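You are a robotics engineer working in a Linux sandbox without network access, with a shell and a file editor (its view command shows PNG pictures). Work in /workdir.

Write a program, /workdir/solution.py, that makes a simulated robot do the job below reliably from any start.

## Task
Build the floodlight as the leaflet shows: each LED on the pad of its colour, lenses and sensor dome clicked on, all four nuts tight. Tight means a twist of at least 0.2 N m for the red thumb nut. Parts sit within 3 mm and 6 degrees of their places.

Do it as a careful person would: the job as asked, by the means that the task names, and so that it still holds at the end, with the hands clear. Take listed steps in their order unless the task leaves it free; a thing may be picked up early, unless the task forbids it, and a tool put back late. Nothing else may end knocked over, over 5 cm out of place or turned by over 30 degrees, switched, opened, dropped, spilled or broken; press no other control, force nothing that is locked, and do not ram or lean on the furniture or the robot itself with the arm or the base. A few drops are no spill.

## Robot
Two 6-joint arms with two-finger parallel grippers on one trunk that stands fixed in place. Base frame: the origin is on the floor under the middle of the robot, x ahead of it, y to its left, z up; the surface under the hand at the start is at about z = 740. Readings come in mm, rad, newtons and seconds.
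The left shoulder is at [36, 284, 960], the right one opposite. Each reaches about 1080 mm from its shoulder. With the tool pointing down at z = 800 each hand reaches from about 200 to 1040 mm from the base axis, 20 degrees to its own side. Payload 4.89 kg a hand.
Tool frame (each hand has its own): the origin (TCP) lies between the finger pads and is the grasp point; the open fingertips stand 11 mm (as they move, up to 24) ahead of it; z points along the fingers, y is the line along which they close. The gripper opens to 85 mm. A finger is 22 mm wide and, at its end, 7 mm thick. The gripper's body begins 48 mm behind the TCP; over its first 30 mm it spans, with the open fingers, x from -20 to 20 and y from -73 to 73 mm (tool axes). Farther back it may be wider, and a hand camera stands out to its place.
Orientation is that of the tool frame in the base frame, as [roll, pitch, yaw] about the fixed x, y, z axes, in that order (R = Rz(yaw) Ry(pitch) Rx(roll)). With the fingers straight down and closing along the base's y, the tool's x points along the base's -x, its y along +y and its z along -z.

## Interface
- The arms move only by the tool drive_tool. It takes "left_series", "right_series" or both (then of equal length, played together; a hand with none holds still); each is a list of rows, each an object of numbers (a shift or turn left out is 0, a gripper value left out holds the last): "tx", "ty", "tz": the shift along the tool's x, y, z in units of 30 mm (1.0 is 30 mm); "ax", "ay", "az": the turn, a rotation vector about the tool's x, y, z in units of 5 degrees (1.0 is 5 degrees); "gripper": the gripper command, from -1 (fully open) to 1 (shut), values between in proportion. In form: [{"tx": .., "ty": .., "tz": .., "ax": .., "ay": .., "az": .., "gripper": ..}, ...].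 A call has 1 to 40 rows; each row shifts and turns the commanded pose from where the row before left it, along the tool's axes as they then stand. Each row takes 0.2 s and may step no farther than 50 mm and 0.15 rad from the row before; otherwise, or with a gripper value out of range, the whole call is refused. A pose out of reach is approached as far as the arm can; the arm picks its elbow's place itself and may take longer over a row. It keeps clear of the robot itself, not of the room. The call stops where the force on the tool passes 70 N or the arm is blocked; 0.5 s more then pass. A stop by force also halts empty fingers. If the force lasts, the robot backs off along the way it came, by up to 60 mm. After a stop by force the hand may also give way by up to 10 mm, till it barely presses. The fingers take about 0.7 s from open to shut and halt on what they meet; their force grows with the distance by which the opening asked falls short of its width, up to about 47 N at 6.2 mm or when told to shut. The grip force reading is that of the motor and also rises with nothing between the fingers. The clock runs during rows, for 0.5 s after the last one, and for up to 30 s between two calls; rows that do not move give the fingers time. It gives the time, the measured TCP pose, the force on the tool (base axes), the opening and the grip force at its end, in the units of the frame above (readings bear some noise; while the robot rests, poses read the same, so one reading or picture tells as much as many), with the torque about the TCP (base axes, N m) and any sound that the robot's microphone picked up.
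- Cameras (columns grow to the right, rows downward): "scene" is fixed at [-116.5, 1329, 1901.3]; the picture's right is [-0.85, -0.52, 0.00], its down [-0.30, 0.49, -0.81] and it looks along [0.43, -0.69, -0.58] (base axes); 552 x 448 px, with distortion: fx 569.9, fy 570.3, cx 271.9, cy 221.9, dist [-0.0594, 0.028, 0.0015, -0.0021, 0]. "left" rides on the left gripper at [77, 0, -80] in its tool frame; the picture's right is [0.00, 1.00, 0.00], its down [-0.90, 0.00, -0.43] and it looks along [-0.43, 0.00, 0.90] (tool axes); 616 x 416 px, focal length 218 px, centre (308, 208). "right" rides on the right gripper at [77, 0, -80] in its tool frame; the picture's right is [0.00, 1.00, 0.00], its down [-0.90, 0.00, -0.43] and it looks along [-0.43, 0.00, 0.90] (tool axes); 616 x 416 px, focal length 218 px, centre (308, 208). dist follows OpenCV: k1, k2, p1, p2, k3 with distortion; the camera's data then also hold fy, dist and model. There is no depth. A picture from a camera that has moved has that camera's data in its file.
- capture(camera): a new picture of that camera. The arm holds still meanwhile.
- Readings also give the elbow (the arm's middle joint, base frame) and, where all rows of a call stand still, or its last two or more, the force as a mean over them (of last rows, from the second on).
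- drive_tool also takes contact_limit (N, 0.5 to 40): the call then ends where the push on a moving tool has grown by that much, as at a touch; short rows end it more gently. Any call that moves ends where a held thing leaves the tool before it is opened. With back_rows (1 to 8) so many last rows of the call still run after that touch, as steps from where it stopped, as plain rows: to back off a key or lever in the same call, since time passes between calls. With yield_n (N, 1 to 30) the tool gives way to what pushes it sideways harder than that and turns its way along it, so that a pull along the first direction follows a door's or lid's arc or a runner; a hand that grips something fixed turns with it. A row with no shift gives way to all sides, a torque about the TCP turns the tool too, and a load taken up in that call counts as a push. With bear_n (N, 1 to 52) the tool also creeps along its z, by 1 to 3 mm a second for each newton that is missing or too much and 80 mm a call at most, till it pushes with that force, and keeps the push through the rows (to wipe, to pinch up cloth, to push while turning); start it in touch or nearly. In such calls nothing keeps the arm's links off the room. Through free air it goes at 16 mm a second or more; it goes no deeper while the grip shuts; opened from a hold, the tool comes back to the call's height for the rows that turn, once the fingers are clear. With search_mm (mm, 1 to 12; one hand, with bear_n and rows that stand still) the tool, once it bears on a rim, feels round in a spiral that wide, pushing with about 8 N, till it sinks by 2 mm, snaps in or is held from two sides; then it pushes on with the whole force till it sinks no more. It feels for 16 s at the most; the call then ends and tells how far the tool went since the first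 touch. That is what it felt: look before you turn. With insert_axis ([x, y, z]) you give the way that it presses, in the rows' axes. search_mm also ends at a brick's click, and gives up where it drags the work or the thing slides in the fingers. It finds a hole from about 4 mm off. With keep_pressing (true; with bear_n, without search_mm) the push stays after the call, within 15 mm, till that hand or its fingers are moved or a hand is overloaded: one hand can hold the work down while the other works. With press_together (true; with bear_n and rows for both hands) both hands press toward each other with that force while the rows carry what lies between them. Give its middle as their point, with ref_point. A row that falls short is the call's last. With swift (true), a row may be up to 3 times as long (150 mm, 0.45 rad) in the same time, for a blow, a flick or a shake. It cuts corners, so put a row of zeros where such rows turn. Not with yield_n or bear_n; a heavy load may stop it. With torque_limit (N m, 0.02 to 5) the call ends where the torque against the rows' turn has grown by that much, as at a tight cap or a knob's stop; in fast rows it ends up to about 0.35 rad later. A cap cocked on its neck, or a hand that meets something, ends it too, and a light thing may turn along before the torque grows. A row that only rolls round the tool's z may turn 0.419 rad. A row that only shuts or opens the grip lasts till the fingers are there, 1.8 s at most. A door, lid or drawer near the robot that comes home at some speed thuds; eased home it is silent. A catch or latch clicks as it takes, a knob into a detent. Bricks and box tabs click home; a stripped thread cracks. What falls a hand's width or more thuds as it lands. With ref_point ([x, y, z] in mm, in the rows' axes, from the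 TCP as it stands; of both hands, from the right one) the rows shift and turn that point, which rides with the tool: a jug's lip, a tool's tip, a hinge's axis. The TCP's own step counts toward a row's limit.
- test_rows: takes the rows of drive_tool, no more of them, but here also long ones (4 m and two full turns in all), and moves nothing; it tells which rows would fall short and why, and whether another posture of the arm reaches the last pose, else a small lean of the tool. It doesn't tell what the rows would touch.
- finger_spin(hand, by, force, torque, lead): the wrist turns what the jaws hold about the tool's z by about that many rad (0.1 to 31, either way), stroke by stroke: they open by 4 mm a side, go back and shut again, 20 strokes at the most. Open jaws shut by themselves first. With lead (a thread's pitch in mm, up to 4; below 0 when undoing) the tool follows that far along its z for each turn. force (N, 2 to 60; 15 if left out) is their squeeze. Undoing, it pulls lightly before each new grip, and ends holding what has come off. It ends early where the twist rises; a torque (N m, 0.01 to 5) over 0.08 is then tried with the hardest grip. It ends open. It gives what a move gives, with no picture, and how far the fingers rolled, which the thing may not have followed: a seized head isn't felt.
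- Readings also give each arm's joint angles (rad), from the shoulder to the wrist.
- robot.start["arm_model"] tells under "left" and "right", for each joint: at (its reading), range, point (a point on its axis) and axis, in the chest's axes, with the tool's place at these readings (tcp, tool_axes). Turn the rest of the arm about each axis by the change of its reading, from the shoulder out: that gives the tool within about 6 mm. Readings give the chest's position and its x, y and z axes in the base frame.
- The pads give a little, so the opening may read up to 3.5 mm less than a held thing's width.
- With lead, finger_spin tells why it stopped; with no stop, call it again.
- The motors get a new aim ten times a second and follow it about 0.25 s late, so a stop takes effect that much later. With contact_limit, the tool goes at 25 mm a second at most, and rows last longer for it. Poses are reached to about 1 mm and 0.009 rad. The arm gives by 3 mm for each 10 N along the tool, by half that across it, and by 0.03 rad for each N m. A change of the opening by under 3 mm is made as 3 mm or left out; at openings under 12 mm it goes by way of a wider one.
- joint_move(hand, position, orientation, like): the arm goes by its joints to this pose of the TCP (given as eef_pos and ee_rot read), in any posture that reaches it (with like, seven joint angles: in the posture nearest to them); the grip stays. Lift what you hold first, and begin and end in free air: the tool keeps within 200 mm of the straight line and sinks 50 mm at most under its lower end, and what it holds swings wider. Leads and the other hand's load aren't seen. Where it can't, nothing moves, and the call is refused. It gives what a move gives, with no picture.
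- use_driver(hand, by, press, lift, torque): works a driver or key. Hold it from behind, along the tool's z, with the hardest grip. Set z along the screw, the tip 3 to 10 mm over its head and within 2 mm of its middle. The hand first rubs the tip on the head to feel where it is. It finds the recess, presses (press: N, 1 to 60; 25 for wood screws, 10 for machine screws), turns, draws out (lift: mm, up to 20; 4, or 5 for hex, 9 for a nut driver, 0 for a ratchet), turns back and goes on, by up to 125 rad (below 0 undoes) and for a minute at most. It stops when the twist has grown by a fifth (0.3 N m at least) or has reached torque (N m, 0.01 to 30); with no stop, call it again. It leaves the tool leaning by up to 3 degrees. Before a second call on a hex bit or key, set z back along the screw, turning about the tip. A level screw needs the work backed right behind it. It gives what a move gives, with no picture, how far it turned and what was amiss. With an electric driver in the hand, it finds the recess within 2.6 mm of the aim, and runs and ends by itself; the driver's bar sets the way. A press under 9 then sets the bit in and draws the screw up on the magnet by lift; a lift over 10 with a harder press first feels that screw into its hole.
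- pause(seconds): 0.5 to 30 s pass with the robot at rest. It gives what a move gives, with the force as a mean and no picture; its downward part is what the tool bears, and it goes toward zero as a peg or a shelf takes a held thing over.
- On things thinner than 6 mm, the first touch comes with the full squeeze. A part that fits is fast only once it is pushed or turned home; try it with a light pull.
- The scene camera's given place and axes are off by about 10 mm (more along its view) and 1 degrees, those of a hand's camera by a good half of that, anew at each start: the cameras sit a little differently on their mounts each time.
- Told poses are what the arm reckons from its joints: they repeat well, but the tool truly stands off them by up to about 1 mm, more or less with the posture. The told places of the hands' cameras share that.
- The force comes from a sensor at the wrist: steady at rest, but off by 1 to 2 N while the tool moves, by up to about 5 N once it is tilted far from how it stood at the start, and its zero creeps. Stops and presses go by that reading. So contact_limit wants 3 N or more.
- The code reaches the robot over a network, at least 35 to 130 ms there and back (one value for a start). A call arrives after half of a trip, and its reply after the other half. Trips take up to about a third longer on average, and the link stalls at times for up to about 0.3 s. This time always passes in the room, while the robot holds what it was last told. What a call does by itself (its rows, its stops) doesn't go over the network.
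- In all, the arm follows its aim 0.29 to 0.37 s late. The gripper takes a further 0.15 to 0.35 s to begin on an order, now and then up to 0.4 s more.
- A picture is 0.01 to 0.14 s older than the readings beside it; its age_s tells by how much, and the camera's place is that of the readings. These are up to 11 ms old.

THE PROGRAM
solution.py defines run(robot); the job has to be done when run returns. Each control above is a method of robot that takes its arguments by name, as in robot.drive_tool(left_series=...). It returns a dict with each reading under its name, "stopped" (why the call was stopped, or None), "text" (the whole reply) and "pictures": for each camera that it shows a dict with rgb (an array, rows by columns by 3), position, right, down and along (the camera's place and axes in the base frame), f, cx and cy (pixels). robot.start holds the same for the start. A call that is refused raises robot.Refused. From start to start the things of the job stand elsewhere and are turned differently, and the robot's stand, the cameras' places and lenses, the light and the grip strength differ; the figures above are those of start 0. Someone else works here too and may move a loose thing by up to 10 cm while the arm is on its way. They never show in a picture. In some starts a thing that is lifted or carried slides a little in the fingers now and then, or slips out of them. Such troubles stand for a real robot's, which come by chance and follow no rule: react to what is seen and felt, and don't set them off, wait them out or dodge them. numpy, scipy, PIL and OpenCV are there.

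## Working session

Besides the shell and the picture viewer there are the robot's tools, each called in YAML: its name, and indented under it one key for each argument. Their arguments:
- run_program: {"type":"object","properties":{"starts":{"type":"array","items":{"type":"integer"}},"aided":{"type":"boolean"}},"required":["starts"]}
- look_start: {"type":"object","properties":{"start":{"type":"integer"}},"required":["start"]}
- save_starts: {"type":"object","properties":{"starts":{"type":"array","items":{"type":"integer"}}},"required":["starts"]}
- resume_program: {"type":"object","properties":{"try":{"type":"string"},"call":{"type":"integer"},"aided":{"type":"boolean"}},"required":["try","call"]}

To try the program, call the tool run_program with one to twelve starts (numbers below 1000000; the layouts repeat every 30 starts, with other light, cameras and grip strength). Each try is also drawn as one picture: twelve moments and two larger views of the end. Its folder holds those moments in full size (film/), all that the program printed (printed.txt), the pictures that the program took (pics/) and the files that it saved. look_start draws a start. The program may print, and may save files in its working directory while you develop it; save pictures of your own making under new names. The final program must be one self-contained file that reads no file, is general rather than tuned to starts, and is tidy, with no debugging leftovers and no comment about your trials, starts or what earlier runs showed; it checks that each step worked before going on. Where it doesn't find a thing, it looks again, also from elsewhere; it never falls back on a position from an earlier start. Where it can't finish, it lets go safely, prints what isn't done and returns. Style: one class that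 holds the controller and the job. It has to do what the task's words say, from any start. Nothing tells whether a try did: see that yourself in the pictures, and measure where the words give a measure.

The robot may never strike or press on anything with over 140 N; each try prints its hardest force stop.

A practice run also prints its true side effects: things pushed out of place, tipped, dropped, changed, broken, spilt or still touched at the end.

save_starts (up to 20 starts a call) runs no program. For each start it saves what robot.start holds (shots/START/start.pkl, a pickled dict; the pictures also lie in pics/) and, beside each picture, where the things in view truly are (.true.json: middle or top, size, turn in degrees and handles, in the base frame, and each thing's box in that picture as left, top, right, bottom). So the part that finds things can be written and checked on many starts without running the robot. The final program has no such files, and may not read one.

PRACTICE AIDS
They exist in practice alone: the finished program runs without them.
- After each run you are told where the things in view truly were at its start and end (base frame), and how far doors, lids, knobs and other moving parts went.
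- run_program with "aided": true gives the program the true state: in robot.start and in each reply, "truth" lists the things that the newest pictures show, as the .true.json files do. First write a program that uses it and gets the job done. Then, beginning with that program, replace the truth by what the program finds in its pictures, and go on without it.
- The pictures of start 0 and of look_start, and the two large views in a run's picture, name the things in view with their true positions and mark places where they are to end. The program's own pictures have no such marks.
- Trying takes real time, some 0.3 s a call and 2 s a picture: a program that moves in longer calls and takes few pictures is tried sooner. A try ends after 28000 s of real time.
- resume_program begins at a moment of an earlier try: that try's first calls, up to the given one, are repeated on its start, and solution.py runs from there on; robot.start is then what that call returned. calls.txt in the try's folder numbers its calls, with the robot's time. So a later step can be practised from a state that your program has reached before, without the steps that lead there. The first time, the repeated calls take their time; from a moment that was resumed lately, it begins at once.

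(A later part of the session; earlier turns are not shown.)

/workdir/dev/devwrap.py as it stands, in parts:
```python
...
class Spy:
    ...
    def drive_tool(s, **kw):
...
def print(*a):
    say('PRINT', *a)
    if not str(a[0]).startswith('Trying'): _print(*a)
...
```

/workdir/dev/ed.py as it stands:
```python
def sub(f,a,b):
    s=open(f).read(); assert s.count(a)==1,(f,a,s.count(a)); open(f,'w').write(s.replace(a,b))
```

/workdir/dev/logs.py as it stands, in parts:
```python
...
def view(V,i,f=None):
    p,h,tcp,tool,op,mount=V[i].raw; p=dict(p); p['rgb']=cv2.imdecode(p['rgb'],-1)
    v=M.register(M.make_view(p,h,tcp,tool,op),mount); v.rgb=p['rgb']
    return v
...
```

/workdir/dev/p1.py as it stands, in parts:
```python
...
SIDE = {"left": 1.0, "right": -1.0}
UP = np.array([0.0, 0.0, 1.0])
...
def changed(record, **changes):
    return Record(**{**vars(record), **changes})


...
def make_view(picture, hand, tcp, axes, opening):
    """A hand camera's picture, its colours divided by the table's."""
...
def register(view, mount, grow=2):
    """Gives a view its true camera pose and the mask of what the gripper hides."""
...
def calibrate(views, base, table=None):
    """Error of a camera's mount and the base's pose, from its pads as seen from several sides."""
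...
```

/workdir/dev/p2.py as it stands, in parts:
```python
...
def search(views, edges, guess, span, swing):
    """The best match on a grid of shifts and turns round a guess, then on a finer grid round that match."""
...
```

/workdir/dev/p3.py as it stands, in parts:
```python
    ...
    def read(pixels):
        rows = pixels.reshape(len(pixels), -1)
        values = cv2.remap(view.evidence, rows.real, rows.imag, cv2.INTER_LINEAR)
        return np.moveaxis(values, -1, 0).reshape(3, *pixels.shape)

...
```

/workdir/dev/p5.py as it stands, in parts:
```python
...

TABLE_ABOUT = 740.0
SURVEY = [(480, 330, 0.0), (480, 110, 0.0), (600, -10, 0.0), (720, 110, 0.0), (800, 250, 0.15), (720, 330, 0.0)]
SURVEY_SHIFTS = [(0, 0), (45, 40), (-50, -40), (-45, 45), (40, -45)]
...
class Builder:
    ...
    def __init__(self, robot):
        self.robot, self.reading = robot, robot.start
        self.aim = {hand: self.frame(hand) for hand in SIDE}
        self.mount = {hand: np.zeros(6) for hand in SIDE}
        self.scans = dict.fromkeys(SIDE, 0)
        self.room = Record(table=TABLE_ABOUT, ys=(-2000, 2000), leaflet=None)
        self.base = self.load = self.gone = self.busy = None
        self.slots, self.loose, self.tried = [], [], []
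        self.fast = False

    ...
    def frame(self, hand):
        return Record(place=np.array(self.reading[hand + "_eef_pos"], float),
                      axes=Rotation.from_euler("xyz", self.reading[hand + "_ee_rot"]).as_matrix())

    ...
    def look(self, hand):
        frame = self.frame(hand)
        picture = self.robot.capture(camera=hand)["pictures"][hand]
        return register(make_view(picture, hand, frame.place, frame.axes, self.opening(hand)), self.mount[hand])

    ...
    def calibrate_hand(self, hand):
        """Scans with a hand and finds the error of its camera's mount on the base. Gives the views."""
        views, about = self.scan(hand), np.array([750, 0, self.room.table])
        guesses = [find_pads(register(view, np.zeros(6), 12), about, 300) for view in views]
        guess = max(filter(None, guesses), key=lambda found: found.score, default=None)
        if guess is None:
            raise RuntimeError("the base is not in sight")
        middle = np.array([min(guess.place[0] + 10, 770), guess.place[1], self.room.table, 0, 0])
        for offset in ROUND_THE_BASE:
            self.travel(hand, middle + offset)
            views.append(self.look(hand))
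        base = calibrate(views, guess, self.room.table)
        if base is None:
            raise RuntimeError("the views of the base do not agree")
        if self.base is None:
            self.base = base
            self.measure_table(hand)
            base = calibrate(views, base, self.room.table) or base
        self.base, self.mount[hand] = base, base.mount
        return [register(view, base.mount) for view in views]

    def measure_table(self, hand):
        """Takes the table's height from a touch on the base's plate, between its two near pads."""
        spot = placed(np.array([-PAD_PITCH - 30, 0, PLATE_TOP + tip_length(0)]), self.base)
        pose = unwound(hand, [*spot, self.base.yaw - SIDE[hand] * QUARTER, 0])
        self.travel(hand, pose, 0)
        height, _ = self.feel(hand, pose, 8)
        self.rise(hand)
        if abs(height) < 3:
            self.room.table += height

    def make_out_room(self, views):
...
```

run_program:
  starts: [218,216,215]
  aided: true

```text
start 218: the program ran to its end; ended at 190 s after 106 calls; force stops 0; side effects: none; picture: runs/030_start218/film.png
truly, at the start (base frame, mm): warm flood led middle [490.0, 90.0, 746.0], turned -176.0 degrees; flood reflector middle [496.0, 246.0, 756.0], turned -123.0 degrees; cool flood led middle [666.0, -381.0, 746.0], turned -144.0 degrees; flood reflector middle [541.0, -85.0, 756.0], turned 170.0 degrees; warm flood led middle [616.0, -295.0, 746.0], turned -60.0 degrees; flood reflector middle [883.0, 312.0, 756.0], turned -68.0 degrees; cool flood led middle [609.0, -45.0, 746.0], turned -113.0 degrees; flood reflector middle [641.0, 275.0, 756.0], turned -79.0 degrees; floodlight shell middle [738.0, 114.0, 763.0], turned 96.0 degrees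; floodlight front middle [799.0, -283.0, 748.0], turned -93.0 degrees; flood lens middle [671.0, -464.0, 745.0], turned -40.0 degrees; red thumb nut middle [597.0, 207.0, 747.0], turned -88.0 degrees; flood lens middle [774.0, -440.0, 745.0], turned -94.0 degrees; red thumb nut middle [460.0, 4.0, 747.0], turned -154.0 degrees; flood lens middle [543.0, -235.0, 745.0], turned 89.0 degrees; red thumb nut middle [623.0, -140.0, 747.0], turned -86.0 degrees
truly, at the end (base frame, mm): warm flood led middle [490.0, 90.0, 746.0], turned -176.0 degrees; flood reflector middle [496.0, 246.0, 756.0], turned -123.0 degrees; cool flood led middle [666.0, -381.0, 746.0], turned -144.0 degrees; flood reflector middle [541.0, -85.0, 756.0], turned 170.0 degrees; warm flood led middle [634.0, -275.0, 746.0], turned -63.0 degrees; flood reflector middle [883.0, 312.0, 756.0], turned -68.0 degrees; cool flood led middle [609.0, -45.0, 746.0], turned -113.0 degrees; flood reflector middle [641.0, 275.0, 756.0], turned -79.0 degrees; floodlight shell middle [787.0, 164.0, 763.0], turned 90.0 degrees; floodlight front middle [799.0, -283.0, 748.0], turned -93.0 degrees; red thumb nut middle [597.0, 207.0, 747.0], turned -88.0 degrees; flood lens middle [774.0, -440.0, 745.0], turned -94.0 degrees; red thumb nut middle [460.0, 4.0, 747.0], turned -154.0 degrees; flood lens middle [543.0, -235.0, 745.0], turned 89.0 degrees; red thumb nut middle [623.0, -140.0, 747.0], turned -86.0 degrees; sensor dome middle [891.0, -64.0, 752.0], turned 92.0 degrees
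shell [(862.0, 1)] 892.9 2.7 35.3
shell [(862.0, 1)] 893.0 2.7 35.9
Stopped: the warm part has slipped out of the fingers. Not fitted: cool, warm, cool, warm, reflector, reflector, reflector, reflector, lens, lens, lens, lens, shell, front, nut, nut, nut, nut, dome.
calls 106 sim 190 s real 163 s retries 0

start 216: the program ran to its end; ended at 406 s after 214 calls; force stops 0; side effects: none; picture: runs/030_start216/film.png
truly, at the start (base frame, mm): warm flood led middle [544.0, 13.0, 746.0], turned -98.0 degrees; flood reflector middle [657.0, 171.0, 756.0], turned 28.0 degrees; cool flood led middle [656.0, -40.0, 746.0], turned 112.0 degrees; flood reflector middle [671.0, 323.0, 756.0], turned -126.0 degrees; warm flood led middle [650.0, -392.0, 746.0], turned 171.0 degrees; flood reflector middle [628.0, 73.0, 756.0], turned -97.0 degrees; cool flood led middle [578.0, -148.0, 746.0], turned -152.0 degrees; flood reflector middle [900.0, 334.0, 756.0], turned 162.0 degrees; floodlight shell middle [877.0, 175.0, 763.0], turned -90.0 degrees; floodlight front middle [821.0, -307.0, 748.0], turned -95.0 degrees; flood lens middle [671.0, -253.0, 745.0], turned -68.0 degrees; red thumb nut middle [668.0, 240.0, 747.0], turned -132.0 degrees; flood lens middle [786.0, -571.0, 745.0], turned -41.0 degrees; red thumb nut middle [570.0, 103.0, 747.0], turned -178.0 degrees; flood lens middle [656.0, -128.0, 745.0], turned -63.0 degrees; red thumb nut middle [681.0, -457.0, 747.0], turned -100.0 degrees
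truly, at the end (base frame, mm): warm flood led middle [544.0, 13.0, 746.0], turned -98.0 degrees; flood reflector middle [657.0, 171.0, 756.0], turned 28.0 degrees; cool flood led middle [831.0, -51.0, 776.0], turned 90.0 degrees; flood reflector middle [671.0, 323.0, 756.0], turned -126.0 degrees; warm flood led middle [832.0, -123.0, 776.0], turned 180.0 degrees; flood reflector middle [628.0, 73.0, 756.0], turned -97.0 degrees; cool flood led middle [578.0, -148.0, 746.0], turned -152.0 degrees; flood reflector middle [900.0, 334.0, 756.0], turned 162.0 degrees; floodlight shell middle [837.0, 166.0, 763.0], turned -90.0 degrees; floodlight front middle [821.0, -307.0, 748.0], turned -95.0 degrees; flood lens middle [671.0, -253.0, 745.0], turned -68.0 degrees; red thumb nut middle [668.0, 240.0, 747.0], turned -132.0 degrees; flood lens middle [786.0, -571.0, 745.0], turned -41.0 degrees; red thumb nut middle [570.0, 103.0, 747.0], turned -178.0 degrees; flood lens middle [656.0, -128.0, 745.0], turned -63.0 degrees; red thumb nut middle [681.0, -457.0, 747.0], turned -100.0 degrees
the shell part is not where it was
shell [(861.0, 1)] 891.8 2.9 44.5
shell [(862.0, 1)] 891.4 2.9 44.5
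The floodlight is built.
calls 214 sim 406 s real 353 s retries 0

start 215: the program ran to its end; ended at 335 s after 177 calls; force stops 0; side effects: none; picture: runs/030_start215/film.png
truly, at the start (base frame, mm): warm flood led middle [724.0, -228.0, 746.0], turned -140.0 degrees; flood reflector middle [660.0, 240.0, 756.0], turned -162.0 degrees; cool flood led middle [606.0, 326.0, 746.0], turned 41.0 degrees; flood reflector middle [995.0, 442.0, 756.0], turned 73.0 degrees; warm flood led middle [615.0, 109.0, 746.0], turned -67.0 degrees; flood reflector middle [712.0, 83.0, 756.0], turned -2.0 degrees; cool flood led middle [985.0, 67.0, 746.0], turned -143.0 degrees; flood reflector middle [812.0, 109.0, 756.0], turned -115.0 degrees; floodlight shell middle [945.0, 195.0, 763.0], turned -90.0 degrees; floodlight front middle [902.0, -242.0, 748.0], turned -75.0 degrees; flood lens middle [882.0, -411.0, 745.0], turned -164.0 degrees; red thumb nut middle [715.0, 359.0, 747.0], turned -144.0 degrees; flood lens middle [558.0, -179.0, 745.0], turned 161.0 degrees; red thumb nut middle [951.0, 338.0, 747.0], turned -69.0 degrees; flood lens middle [638.0, -114.0, 745.0], turned -65.0 degrees; red thumb nut middle [1008.0, -488.0, 747.0], turned 91.0 degrees
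truly, at the end (base frame, mm): warm flood led middle [724.0, -228.0, 746.0], turned -140.0 degrees; flood reflector middle [660.0, 240.0, 756.0], turned -162.0 degrees; cool flood led middle [842.0, 0.0, 776.0], turned 0.0 degrees; flood reflector middle [995.0, 442.0, 756.0], turned 73.0 degrees; warm flood led middle [842.0, -71.0, 776.0], turned -90.0 degrees; flood reflector middle [712.0, 83.0, 756.0], turned -2.0 degrees; cool flood led middle [985.0, 67.0, 746.0], turned -143.0 degrees; flood reflector middle [812.0, 109.0, 756.0], turned -115.0 degrees; floodlight shell middle [827.0, 270.0, 763.0], turned 0.0 degrees; floodlight front middle [902.0, -242.0, 748.0], turned -75.0 degrees; flood lens middle [882.0, -411.0, 745.0], turned -164.0 degrees; red thumb nut middle [715.0, 359.0, 747.0], turned -144.0 degrees; flood lens middle [558.0, -179.0, 745.0], turned 161.0 degrees; red thumb nut middle [951.0, 338.0, 747.0], turned -69.0 degrees; flood lens middle [638.0, -114.0, 745.0], turned -65.0 degrees; red thumb nut middle [810.0, -390.0, 747.0], turned 106.0 degrees
shell [(862.0, 1)] 891.2 2.9 35.2
shell [(861.0, 1)] 891.2 2.9 35.4
The floodlight is built.
calls 177 sim 335 s real 278 s retries 0
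```

```bash
cd /workdir/dev; T=../runs/030_start216/trace.txt; grep -n "^< parts" $T | cut -c1-80; n=$(grep -n "set_in" $T | head -1 | cut -d: -f1); sed -n "$n,$((n+32))p" $T | grep "fit\|feel\|check" | cut -c1-120; C=../runs/029_start216/calls.txt; n=$(grep -n capture $C | sed -n 31p | cut -d: -f1); sed -n "$n,$((n+28))p" $C | sed 's/ s drive_tool//' | tr '\n' ';'; python pics.py 029_start216 show 30 31
```

```text
62:< parts 19 table 740.3420523782544 base [800.68, -83.83, 740.36] [('shell', [
> feel right [832.63, -119.83, 799.82, 0.0, 0.0] 9.0
< feel 3.18 miss [0.47, 0.03, 0.0]
> check ('warm', [36.0, -36.0])
   fit 48 n 4 at [796.61, -85.25, 740.36] d [-0.37, -1.33] dyaw -0.38 sc 0.82
   fit 48 n 2 at [831.7, -120.85, 770.36] d [-0.7, 0.6] dyaw -0.19 sc 0.63
> feel right [831.7, -120.85, 806.66, -0.01, 0.0] 4
< feel 1.44 miss [0.1, -0.25, -0.0]
   fit 48 n 2 at [831.23, -120.83, 771.8] d [-0.47, 0.02] dyaw 0.00 sc 0.69
< check True
101 188.8 s capture;102 190.6;103 191.7;104 192.8;105 193.9;106 195.8;107 197.3;108 198.2;109 199.1;110 200.0;111 205.9;112 207.6;113 210.1;114 211.6;115 213.3;116 213.4 s capture;117 215.0;118 217.1;119 221.2;120 222.3;121 223.4;122 224.5;123 225.6;124 227.1;125 229.7;126 231.6;127 236.5;128 236.5 s capture;129 240.1;
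```

View /workdir/dev/m.png

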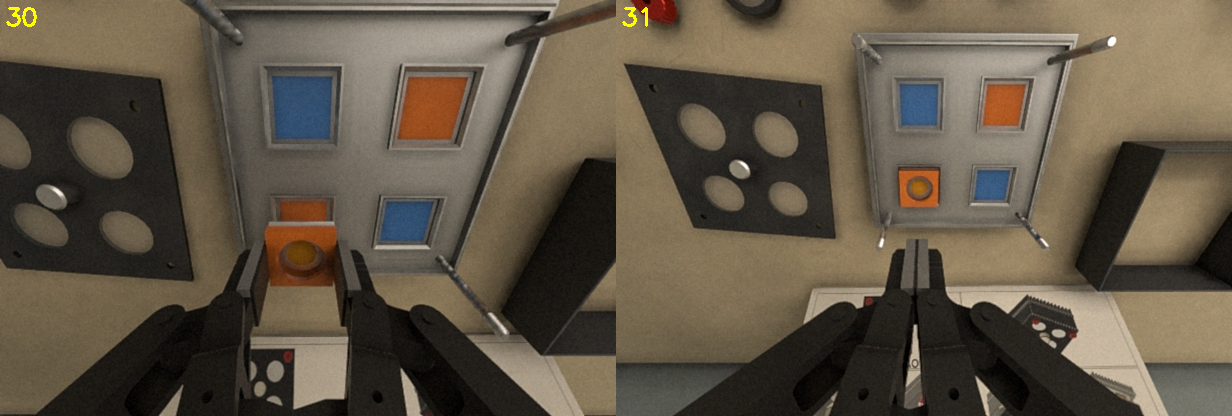

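```bash
cd /workdir/dev && cat > t_probe.py <<'E'
import glob,re,collections,sys,numpy as np
rows=[]; res=collections.defaultdict(list)
for d in sorted(x for a in sys.argv[1:] for x in glob.glob(f'/workdir/runs/{a}*')):
    try: L=open(d+'/trace.txt').read().split('\n')
    except OSError: continue
    H=collections.defaultdict(list); kind=None
    for l in L:
        if l.startswith('> check'): kind=re.search(r"\('(\w+)",l)[1]; last=None
        elif l.startswith('> feel'): hand=l.split()[2]
        elif l.startswith('< feel'): last=(hand,float(l.split()[2]))
        elif l.startswith('< check True') and last: H[last[0]].append((kind,last[1]))
    m={h:np.median([v for _,v in x]) for h,x in H.items() if len(x)>2}
    for h in m:
        for k,v in H[h]: res[k].append(v-m[h])
    rows.append((m.get('left',np.nan),m.get('right',np.nan)))
r=np.array(rows); print(len(r),'mean',np.nanmean(r,0).round(2),'sd',np.nanstd(r,0).round(2),'min',np.nanmin(r,0),'max',np.nanmax(r,0))
for k,v in res.items(): print(k,len(v),np.percentile(v,[0,5,50,95,100]).round(2))
E
python t_probe.py 022 024 025 026 027 028
```

```text
49 mean [-0.23 -0.09] sd [0.13 0.49] min [-0.56 -1.21] max [0.08 0.88]
cool 164 [-0.3  -0.14  0.03  0.24  0.3 ]
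warm 167 [-0.36 -0.16  0.02  0.25  0.35]
reflector 368 [-0.48 -0.3  -0.1   0.1   0.3 ]
lens 167 [-0.37 -0.29 -0.02  0.2   0.4 ]
shell 41 [-0.15  0.    0.16  0.4   0.45]
nut 152 [0.   0.18 0.38 0.58 0.68]
dome 38 [-0.52 -0.4  -0.2   0.01  0.7 ]
front 40 [-0.1  -0.02  0.11  0.3   0.3 ]
```

```bash
cd /workdir/dev && python - <<'E'
from ed import sub
sub('p5.py','''TABLE_ABOUT = 740.0
''','''TABLE = 740.0
''')
sub('p5.py','''        self.aim = {hand: self.frame(hand) for hand in SIDE}
''','''        self.bias = {hand: np.zeros(3) for hand in SIDE}
        self.aim = {hand: self.frame(hand) for hand in SIDE}
''')
sub('p5.py','table=TABLE_ABOUT','table=TABLE')
sub('p5.py','''Record(place=np.array(self.reading[hand + "_eef_pos"], float),''','''Record(place=self.reading[hand + "_eef_pos"] - self.bias[hand],''')
sub('p5.py','''        return register(make_view(picture, hand,''','''        picture = {**picture, "position": picture["position"] - self.bias[hand]}
        return register(make_view(picture, hand,''')
sub('p5.py','''        """Scans with a hand and finds the error of its camera's mount on the base. Gives the views."""''',
'''        """Scans with a hand, and finds on the base the errors of its height and its camera's mount. Gives the views."""''')
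sub('p5.py','''        if self.base is None:
            self.base = base
            self.measure_table(hand)
            base = calibrate(views, base, self.room.table) or base
        self.base, self.mount[hand] = base, base.mount
        return [register(view, base.mount) for view in views]

    def measure_table(self, hand):
        """Takes the table's height from a touch on the base's plate, between its two near pads."""''','''        self.base = base
        error = UP * self.touch_plate(hand)
        self.bias[hand] += error
        self.aim[hand].place = self.aim[hand].place - error
        views = [changed(view, told_place=view.told_place - error, tcp=view.tcp - error) for view in views]
        self.base = calibrate(views, base, self.room.table) or base
        self.mount[hand] = self.base.mount
        return [register(view, self.mount[hand]) for view in views]

    def touch_plate(self, hand):
        """By how much a hand feels the base's plate too high, before its two near pads."""''')
sub('p5.py','''        if abs(height) < 3:
            self.room.table += height
''','''        if abs(height) > 3.5:
            raise RuntimeError("the base's plate is not felt where it is seen")
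        return height
''')
E
grep -n "told_place\|\.tcp" p?.py | cut -c1-110; cat > ../solution.py <<'E'
def show(tag, r, robot):
    T = robot.capture(camera='left')['truth']
    print(tag, r.get('left_eef_pos'), r.get('left_ee_rot'), r.get('left_force'), r.get('left_ft_torque'), r.get('left_grip_width'),
          [(t['centre'], t.get('tilt'), t.get('yaw')) for t in T if 'shell' in t['name']], [t['centre'][:2] for t in T if 'lens' in t['name']])
def run(robot):
    show('now', robot.pause(seconds=0.5), robot)
    show('up40', robot.drive_tool(left_series=[{'tz': -1 / 3}] * 4), robot)
E
```

```text
p1.py:243:                  told_place=np.array(picture["position"], float), focal=picture["f"],
p1.py:250:    return view.told_axes @ turn(mount[3:]), view.told_place + view.told_axes @ mount[:3]
p1.py:280:        paint_out(view, view.tcp + piece @ view.tool.T, grow)
p5.py:265:        views = [changed(view, told_place=view.told_place - error, tcp=view.tcp - error) for view in
```

resume_program:
  try: "029_start218"
  call: 547
  aided: true

```text
start 218: the program ran to its end; ended at 924 s after 4 calls; force stops 0; side effects: fl shell is still touched; picture: runs/031_start218/film.png
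truly, at the start (base frame, mm): warm flood led middle [490.0, 90.0, 746.0], turned -176.0 degrees; flood reflector middle [496.0, 246.0, 756.0], turned -123.0 degrees; cool flood led middle [666.0, -381.0, 746.0], turned -144.0 degrees; flood reflector middle [541.0, -85.0, 756.0], turned 170.0 degrees; warm flood led middle [616.0, -295.0, 746.0], turned -60.0 degrees; flood reflector middle [883.0, 312.0, 756.0], turned -68.0 degrees; cool flood led middle [609.0, -45.0, 746.0], turned -113.0 degrees; flood reflector middle [641.0, 275.0, 756.0], turned -79.0 degrees; floodlight shell middle [738.0, 114.0, 763.0], turned 96.0 degrees; floodlight front middle [799.0, -283.0, 748.0], turned -93.0 degrees; flood lens middle [671.0, -464.0, 745.0], turned -40.0 degrees; red thumb nut middle [597.0, 207.0, 747.0], turned -88.0 degrees; flood lens middle [774.0, -440.0, 745.0], turned -94.0 degrees; red thumb nut middle [460.0, 4.0, 747.0], turned -154.0 degrees; flood lens middle [543.0, -235.0, 745.0], turned 89.0 degrees; red thumb nut middle [623.0, -140.0, 747.0], turned -86.0 degrees
truly, at the end (base frame, mm): warm flood led middle [713.0, -63.0, 776.0], turned -179.0 degrees; flood reflector middle [714.0, -134.0, 791.0], turned -109.0 degrees; cool flood led middle [714.0, -135.0, 776.0], turned -179.0 degrees; flood reflector middle [786.0, -133.0, 791.0], turned 147.0 degrees; warm flood led middle [786.0, -134.0, 776.0], turned -89.0 degrees; flood reflector middle [712.0, -63.0, 791.0], turned -66.0 degrees; cool flood led middle [784.0, -62.0, 776.0], turned -89.0 degrees; flood reflector middle [785.0, -61.0, 791.0], turned -77.0 degrees; floodlight shell middle [751.0, -84.0, 895.0], turned 91.0 degrees; floodlight front middle [799.0, -283.0, 748.0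], turned -93.0 degrees; flood lens middle [714.0, -134.0, 810.0], turned -23.0 degrees; red thumb nut middle [597.0, 207.0, 747.0], turned -88.0 degrees; flood lens middle [785.0, -61.0, 810.0], turned -78.0 degrees; red thumb nut middle [460.0, 4.0, 747.0], turned -154.0 degrees; flood lens middle [786.0, -133.0, 810.0], turned 83.0 degrees; red thumb nut middle [623.0, -140.0, 747.0], turned -86.0 degrees
now [749.2, 1.4, 894.9] [3.128, 0.003, -3.126] [-2.7, 10.1, 0.4] [0.29, -0.09, -0.08] 3.0 [([750.0, -81.0, 855.0], 3, 91.0)] [[714.0, -134.0], [785.0, -61.0], [786.0, -133.0]]
up40 [749.1, -1.2, 934.9] [3.136, 0.003, -3.124] [-0.4, 0.7, -2.2] [0.11, -0.05, -0.04] 3.0 [([750.0, -84.0, 895.0], 3, 91.0)] [[714.0, -134.0], [785.0, -61.0], [786.0, -133.0]]
```

```bash
cd /workdir/dev && ls && wc -l p?.py
```

```text
C0.pkl
CAL.pkl
D0.pkl
LAY.pkl
LAY2.pkl
bias.py
build.py
cal0.py
cases
data.py
devwrap.py
ed.py
ev.sh
geo.py
lib0.py
lib1.py
logs.py
m.png
m2.png
mk.py
mkcases.py
mklay.py
mont.py
moves.py
odd.py
old
old2
old3
old4
old5
p1.py
p1_head.py
p2.py
p3.py
p4.py
p5.py
p6.py
pics.py
show.sh
t_146.py
t_164.py
t_200.py
t_25.py
t_ag.py
t_cal.py
t_case.py
t_ch.py
t_dome.py
t_drift.py
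t_ev.py
t_find.py
t_fit.py
t_fits.py
t_flip.py
t_gr.py
t_hold.py
t_led.py
t_look.py
t_lop.py
t_mos.py
t_ph.py
t_plan.py
t_plan2.py
t_plan3.py
t_probe.py
t_prof.py
t_re.py
t_ref.py
t_room.py
t_se.py
t_sh.py
t_sh2.py
t_show.py
t_sim.py
t_st.py
t_stud.py
t_sum.py
t_th.py
t_under.py
  392 p1.py
  120 p2.py
  224 p3.py
  307 p4.py
  381 p5.py
  368 p6.py
 1792 total
```

```bash
cd /workdir/dev && cat p4.py
```

```text
# ---------------------------------------------------------------- reach and clearance

ARM_FOLD, ARM_SPAN, WRIST_TURN, CROSSING = 140.0, 811.0, 2.7, 175.0
CAMERA = np.array([77.0, 0.0, -80.0])
LEANS = (0.0, 0.15, -0.15, 0.3, -0.3, 0.45, -0.45, 0.6, -0.6, 0.67, 0.8, -0.8, -0.9)
HOVER, SHOVE = 20.0, 60.0
WANDER = 100.0  # how far someone else may have moved a loose part


def posture(hand, poses):
    """How the arm stands at tool poses: its heading, how far and which way they lie out of its reach,
    and its wrist's joints."""
    side = SIDE[hand]
    shoulder = np.array([60.0, 420.0 * side, 960.0])
    axes = tool_axes(poses[..., 3], poses[..., 4])
    last = poses[..., :3] - 242 * axes[..., 2]
    dx, dy, _ = np.moveaxis(last - shoulder, -1, 0)
    heading = np.arctan2(dy, dx) + side * np.arcsin(134 / np.maximum(np.hypot(dx, dy), 135))
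    ahead, across = about_z(heading)[..., 0], about_z(heading)[..., 1]
    first = last - 100 * unit(np.cross(axes[..., 2], across))
    span = np.hypot(((first - shoulder) * ahead).sum(-1), first[..., 2] - shoulder[2])
    return Record(axes=axes, heading=heading, excess=np.maximum(span - ARM_SPAN, ARM_FOLD - span),
                  outward=ahead * np.sign(span - ARM_SPAN / 2)[..., None],
                  joints=np.stack([last, first, first + side * 127 * across], -2))


def unwound(hand, poses):
    """The poses with their yaws taken within half a turn of the arm's heading."""
    poses = np.array(poses, float)
    heading = posture(hand, poses).heading
    poses[..., 3] = heading + wrap(poses[..., 3] - heading)
    return poses


def raised(poses, heights):
    return poses + np.multiply.outer(heights, [0, 0, 1, 0, 0])


def extent(name):
    return KINDS[name].half * (np.sqrt(2) if KINDS[name].square else 1.0)


def discs(hand, poses, opening, load=None):
    """Level discs (x, y, z, radius) that bound from below the six corners of the fingertips, the rest of the hand,
    the wrist and the load."""
    tip, half = tip_length(opening), opening / 2
    balls = [(x, s * (half + 3.5), tip - 4, 4) for s in (-1, 1) for x in (-7.5, 0, 7.5)]
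    for s in (-1, 1):
        balls += [(0, s * (half + 7), tip - 14, 8), (0, s * (half + 7), tip - 28, 10),
                  (0, s * (half + 11), tip - 52, 16), (0, s * 56, -56, 22), (0, s * 18, -66, 25),
                  (-16, s * 22, -98, 23), (16, s * 22, -98, 23)]
    balls = np.array(balls + [(82, 0, -100, 22), (-42, 0, -102, 20), (0, 0, -140, 40), (0, 0, -185, 50)], float)
    arm = posture(hand, poses)
    middles = np.concatenate([poses[..., None, :3] + balls[:, :3] @ np.swapaxes(arm.axes, -1, -2), arm.joints], -2)
    radii = np.r_[balls[:, 3], 62, 62, 62]
    middles[..., 2] -= radii
    if load:
        bottom = poses[..., :3] + about_z(poses[..., 3]) @ load.offset
        middles = np.concatenate([middles, bottom[..., None, :]], -2)
        radii = np.r_[radii, extent(load.kind)]
    return np.concatenate([middles, np.broadcast_to(radii[:, None], middles.shape[:-1] + (1,))], -1)


def outline_discs(part):
    """Small discs along the outline of a part."""
    half = KINDS[part.kind].half
    points = ring(half, 0)
    if KINDS[part.kind].square:
        points *= half / np.abs(points).max(1, keepdims=True)
    return np.c_[placed(points, part), np.full(len(points), 2.0)]


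def prisms(thing, pieces):
    """Upright prisms (x, y, yaw, half length, half width, corner radius, top) round a thing's pieces."""
    if is_stray(thing):
        points = placed(np.concatenate(pieces), thing)
        return [[*thing.middle[:2], 0, 0, 0, np.hypot(*(points - thing.middle).T[:2]).max(), points[:, 2].max()]]
    rows = []
    for piece in pieces:
        low, high = piece.min(0), piece.max(0)
        halves = (high - low)[:2] / 2
        radius = halves[0] if len(piece) > 8 else 0.0
        rows.append([*placed((low + high) / 2, thing)[:2], thing.yaw, *(halves - radius), radius,
                     thing.place[2] + high[2]])
    return rows


def leaflet_prisms(room):
    """The leaflet as a flight of stairs."""
    stairs = [box((x, LEAFLET_DEPTH), room.leaflet.ys, (0, (x + 10) * LEAFLET_SLOPE))
              for x in np.arange(0, LEAFLET_DEPTH, 10)]
    return prisms(Record(place=np.array([room.leaflet.x, 0, room.table]), yaw=0.0), stairs)


def block(top, xs=(0, 2000), ys=(-2000, 2000)):
    return prisms(Record(place=np.zeros(3), yaw=0.0), [box(xs, ys, (0, top))])


def gaps(rounds, obstacles):
    """For each disc and prism: the gap seen from above, and how far the prism's top is over the disc."""
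    x, y, yaw, length, width, radius, top = np.array(obstacles).T
    dx, dy = rounds[..., 0, None] - x, rounds[..., 1, None] - y
    u = np.abs(dx * np.cos(yaw) + dy * np.sin(yaw)) - length
    v = np.abs(dy * np.cos(yaw) - dx * np.sin(yaw)) - width
    aside = np.hypot(np.maximum(u, 0), np.maximum(v, 0)) + np.minimum(np.maximum(u, v), 0)
    return aside - radius - rounds[..., 3, None], top - rounds[..., 2, None]


def clearance(rounds, obstacles):
    """The least gap between discs and the prisms that reach up to them."""
    aside, over = gaps(rounds, obstacles)
    return np.where(over > 0, aside, 1e3).min((-1, -2))


def headroom(rounds, obstacles, near, margin):
    """By how much discs have to rise to be a margin over all prisms that are this near."""
    aside, over = gaps(rounds, obstacles)
    return np.where(aside < near, over + margin, 0).max((-1, -2)).clip(0)


# ---------------------------------------------------------------- routes

def within_reach(hand, poses, opening, load, wall):
    """The poses, shifted where the arm would not reach them or would touch the wall."""
    poses = np.array(poses, float)
    for _ in range(2):
        arm = posture(hand, poses)
        poses[:, :3] -= 1.03 * np.maximum(arm.excess, 0)[:, None] * arm.outward
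        rounds = discs(hand, poses, opening, load)
        poses[:, 1] += np.maximum(wall + 5 - (rounds[..., 1] - rounds[..., 3]).min(-1), 0)
    return poses


def spaced(corners, step):
    """Poses along straight lines between corners, near enough to each other for one row each."""
    poses = [corners[0]]
    for start, goal in zip(corners, corners[1:]):
        rows = max(np.linalg.norm((goal - start)[:3]) / step, np.linalg.norm((goal - start)[3:]) / 0.13, 1)
        poses += list(np.linspace(start, goal, int(np.ceil(rows)) + 1)[1:])
    return np.array(poses)


def detours(hand, start, goal):
    """Ways from a start to a goal with one corner."""
    middle = (start + goal)[:2] / 2
    for x, y, _ in np.r_[ring(130, 0, middle=goal[:2]), ring(70, 0, middle=middle), ring(140, 0, middle=middle)][::6]:
        if x > 420 and -CROSSING < SIDE[hand] * y < 400:
            before, after = (np.linalg.norm(end[:2] - (x, y)) for end in (start, goal))
            yield [start, np.r_[x, y, (start + (goal - start) * before / (before + after))[2:]], goal]


def route(hand, start, goal, opening, load, hurdles, room):
    """Poses that lead straight up, over the hurdles and as far down toward a goal as these allow.

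    A load is carried low and rather round things than over them.
    """
    def over_hurdles(corners):
        poses = within_reach(hand, spaced(corners, 35), opening, load, room.ys[0])
        return raised(poses, headroom(discs(hand, poses, opening, load), hurdles, 14, 10))

    def risk(poses):
        bottoms = discs(hand, poses, opening, load)[:, -1:]
        over_things = (gaps(bottoms, [prism for prism in hurdles if prism[5] < WANDER])[0] < 10).sum((1, 2)) > 1
        return (bottoms[:, 0, 2] - room.table + 25 * over_things).sum()

    if load:
        ends = [np.r_[end[:2], min(start[2], goal[2]), end[3:]] for end in (start, goal)]
        line = min(map(over_hurdles, [ends, *detours(hand, *ends)]), key=risk)
    else:
        line = over_hurdles([start, goal])
    end = raised(line[-1], max(goal[2] - line[-1, 2], 0))
    line[:, 2] = maximum_filter1d(line[:, 2], 3)
    up, down = raised(start, max(line[0, 2] - start[2], 0)), raised(end, max(line[-1, 2] - end[2], 0))
    path = spaced([start, up, up, *line[1:-1], down, down, end], 38)
    return spaced([start, *within_reach(hand, path, opening, load, room.ys[0])[1:]], 42)[1:]


# ---------------------------------------------------------------- grasps

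def tool_poses(hand, load, places, yaws):
    """Poses of the tool that bring a held part to these places and yaws."""
    places, yaws = np.broadcast_arrays(places, np.asarray(yaws)[..., None] - load.yaw)
    tcps = places - about_z(yaws[..., 0]) @ load.offset
    return unwound(hand, np.concatenate([tcps, yaws[..., :1], np.full_like(yaws[..., :1], load.lean)], -1))


def off_the_table(rounds, table):
    """Whether the camera, the gripper's body and the wrist keep well over the table."""
    return rounds[..., -7:, 2].min(-1) > table + 10


def merits(hand, poses, lift, opening, obstacles, table):
    """How good the poses are to come down to from a height; minus infinity where they won't do."""
    arm, rounds = posture(hand, poses), discs(hand, poses, opening)
    gap = clearance(rounds, obstacles)
    excess = np.maximum(arm.excess, posture(hand, raised(poses, lift)).excess)
    twist = np.abs(poses[..., 3] - arm.heading)
    across = np.maximum(-SIDE[hand] * poses[..., 1], -SIDE[hand] * arm.joints[..., 0, 1])
    sound = (gap > 1.5) & (excess < 0) & (twist < WRIST_TURN) & (across < CROSSING) & off_the_table(rounds, table)
    merit = np.minimum(gap, 12) - 12 * np.abs(poses[..., 4]) - 0.8 * twist - 0.15 * (excess + 25).clip(0)
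    return np.where(sound, merit, -np.inf)


def hidden(poses, part, obstacles):
    """Whether something stands between a part and the camera of a tool at these poses."""
    shares = np.linspace(0.25, 0.7, 6)[:, None]
    cameras = poses[:, :3] + tool_axes(poses[:, 3], poses[:, 4]) @ CAMERA
    near, far = np.r_[part.place, min(KINDS[part.kind].half, 25)], np.c_[cameras, np.zeros(len(poses))]
    return clearance(near + shares * (far - near)[:, None], obstacles) < 0


def flat_sided(name):
    return KINDS[name].square and name != "front"


def pinches(hand, part, leans):
    """Poses in which the fingers would close on a part's waist, each with its cost and with the change of lean
    that brings the part nearer to upright. A skew grip is good only for moving the part."""
    kind, own = KINDS[part.kind], axes_of(part)
    lines = ring(1, 0)[::12] @ own.T if flat_sided(part.kind) else ring(1, 0)
    if flat_sided(part.kind) and is_stray(part) and part.kind not in LARGE:
        lines = np.r_[lines, ring(1, 0)[::2]]
    local = np.abs(lines @ own)
    skews = np.abs(lines[:, 2]) + local[:, 2] + flat_sided(part.kind) * local[:, :2].min(1)
    choices = (range(len(lines)), leans, np.linspace(-7, 7, 5) if any(leans) else [0.0],
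               (-82.5, 82.5) if part.kind == "shell" else [0.0], (0, 1) if is_stray(part) else [0])
    line, lean, edge, wall, righting = (grid.ravel() for grid in np.meshgrid(*choices))
    yaw = np.arctan2(-lines[line, 0], lines[line, 1])
    tilt = np.arctan2(about_z(yaw)[..., 0] @ own[:, 2], own[2, 2]) * (skews[line] < 0.4)
    swing = righting * np.where(np.abs(tilt) > 1.7, np.sign(tilt) * QUARTER, tilt)
    depth = np.where((lean != 0) | is_stray(part), 3.0 + 2 * is_stray(part), kind.waist - kind.tips)
    axes = tool_axes(yaw, lean)
    tcps = (placed(UP * kind.waist, part) + wall[:, None] * lines[line] - edge[:, None] * axes[..., 0]
            - (tip_length(kind.width) - depth)[:, None] * axes[..., 2])
    cost = (25 * (skews[line] - np.abs(swing)) + (60 if part.kind in LARGE else 10) * (lean + swing) ** 2
            + 0.2 * np.abs(edge))
    return unwound(hand, np.c_[tcps, yaw, lean]), swing, np.where(np.abs(lean + swing) < 0.92, cost, np.inf)


def swung(part, poses, swings):
    """A held part's surface relative to the TCP, in axes that yaw with the tool, after a change of lean."""
    axes = turn(np.multiply.outer(swings, [0.0, -1.0, 0.0])) @ about_z(-poses[..., 3])
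    return (placed(surface(part.kind), part) - poses[..., None, :3]) @ np.swapaxes(axes, -1, -2)


def lopsided(part, poses):
    """Whether one finger would reach down to a small part and the other would pass over it."""
    across, aside, along = ((placed(surface(part.kind), part) - poses[:, None, :3]) @ tool_axes(*poses.T[3:])).T
    aside = aside * (np.abs(across) < 11) * (along < tip_length(KINDS[part.kind].width))
    return (np.abs(aside.max(0) + aside.min(0)) > 10) & (part.kind not in LARGE)


def grasps(hand, part, leans, obstacles, table, tried=()):
    """The best ways in which a hand can take a part and could set it down on the table; new ways are preferred."""
    kind = KINDS[part.kind]
    poses, swings, cost = pinches(hand, part, leans)
    floor = block(part.place[2] + 3 if part.kind == "front" else table)
    shallow = headroom(discs(hand, poses, kind.width)[:, :6], obstacles + floor, 1.5, 2)
    poses = raised(poses, shallow)
    landings = np.c_[poses[:, :2], table - swung(part, poses, swings)[..., 2].min(1), poses[:, 3], poses[:, 4] + swings]
    rounds = discs(hand, unwound(hand, landings), kind.width)
    drops = (table + 2 - rounds[:, :6, 2].min(1)).clip(0)
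    cost += 2 * shallow + drops + 12 * sum((np.abs(poses - old) < [12, 12, 12, 0.2, 0.2]).all(1) for old in tried)
    cost[(shallow > 4 + 2 * is_stray(part)) | lopsided(part, poses) | ~off_the_table(rounds, table - drops)] = np.inf
    lift = (placed(surface(part.kind), part) - placed(UP * kind.waist, part))[:, 2].max() + 3 + HOVER
    if not is_stray(part):
        cost += 8 * hidden(raised(poses, lift), part, obstacles)
    found = []
    for slack, tightness in ((14, 0), (7, 5)):
        merit = merits(hand, poses, lift, kind.width + slack, obstacles, table) - cost - tightness
        found += [Record(hand=hand, part=part, pose=poses[k], swing=swings[k], lift=lift, opening=kind.width + slack,
                         merit=merit[k]) for k in np.argsort(-merit)[:48] if np.isfinite(merit[k])]
    return found


def shove(hand, part, obstacles, table):
    """The best way in which a hand's shut fingertips can push a part to where it has more room."""
    points = placed(surface(part.kind), part)
    middle, (bottom, top) = points.mean(0), np.sort(points[:, 2])[[0, -1]]
    ways = ring(1, 0)[::2]
    room = [clearance(np.c_[points, np.zeros(len(points))] + np.c_[ways * length, np.zeros(len(ways))][:, None]
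                      + [0, 0, 6, 0], obstacles).clip(max=30) for length in np.linspace(0, SHOVE, 6)]
    gains = np.where(np.min(room, axis=0) > room[0] - 4, room[-1] - room[0], -np.inf)
    way, yaw, lean = (grid.ravel() for grid in np.meshgrid(range(len(ways)), np.radians(range(0, 360, 30)), LEANS))
    behind = ((middle - points) @ ways.T).max(0)[way, None] + 16
    tips = np.r_[middle[:2], (bottom + top) / 2] - behind * ways[way]
    poses = unwound(hand, np.c_[tips - tip_length(0) * tool_axes(yaw, lean)[..., 2], yaw, lean])
    poses = raised(poses, headroom(discs(hand, poses, 0)[:, :6], block(table), 1.5, 2))
    line = poses + np.linspace(0, SHOVE, 4)[:, None, None] * np.c_[ways, np.zeros((len(ways), 2))][way]
    merit = np.min([merits(hand, stage, 40, 0, obstacles, table) for stage in line], axis=0) + gains[way]
    return Record(hand=hand, line=line[:, merit.argmax()], merit=merit.max())


def hold(grasp, pose):
    """How the part of a grasp lies in the hand that has closed at this pose; a round part takes the hand's yaw."""
    part, kind = grasp.part, KINDS[grasp.part.kind]
    if is_stray(part):
        points = swung(part, pose, grasp.swing)
        offset = np.r_[(points.min(0) + points.max(0))[:2] / 2, points[:, 2].min()]
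        return Record(kind=part.kind, offset=offset, yaw=0.0, lean=pose[4] + grasp.swing)
    yaw = part.yaw - pose[3] if kind.square else 0.0
    squared = -wrap(yaw, QUARTER) if flat_sided(part.kind) else 0.0
    offset = about_z(squared - pose[3]) @ (part.place - pose[:3])
    offset[1] = 82.5 * np.round(offset[1] / 82.5)
    return Record(kind=part.kind, offset=offset, yaw=yaw + squared, lean=pose[4])
```

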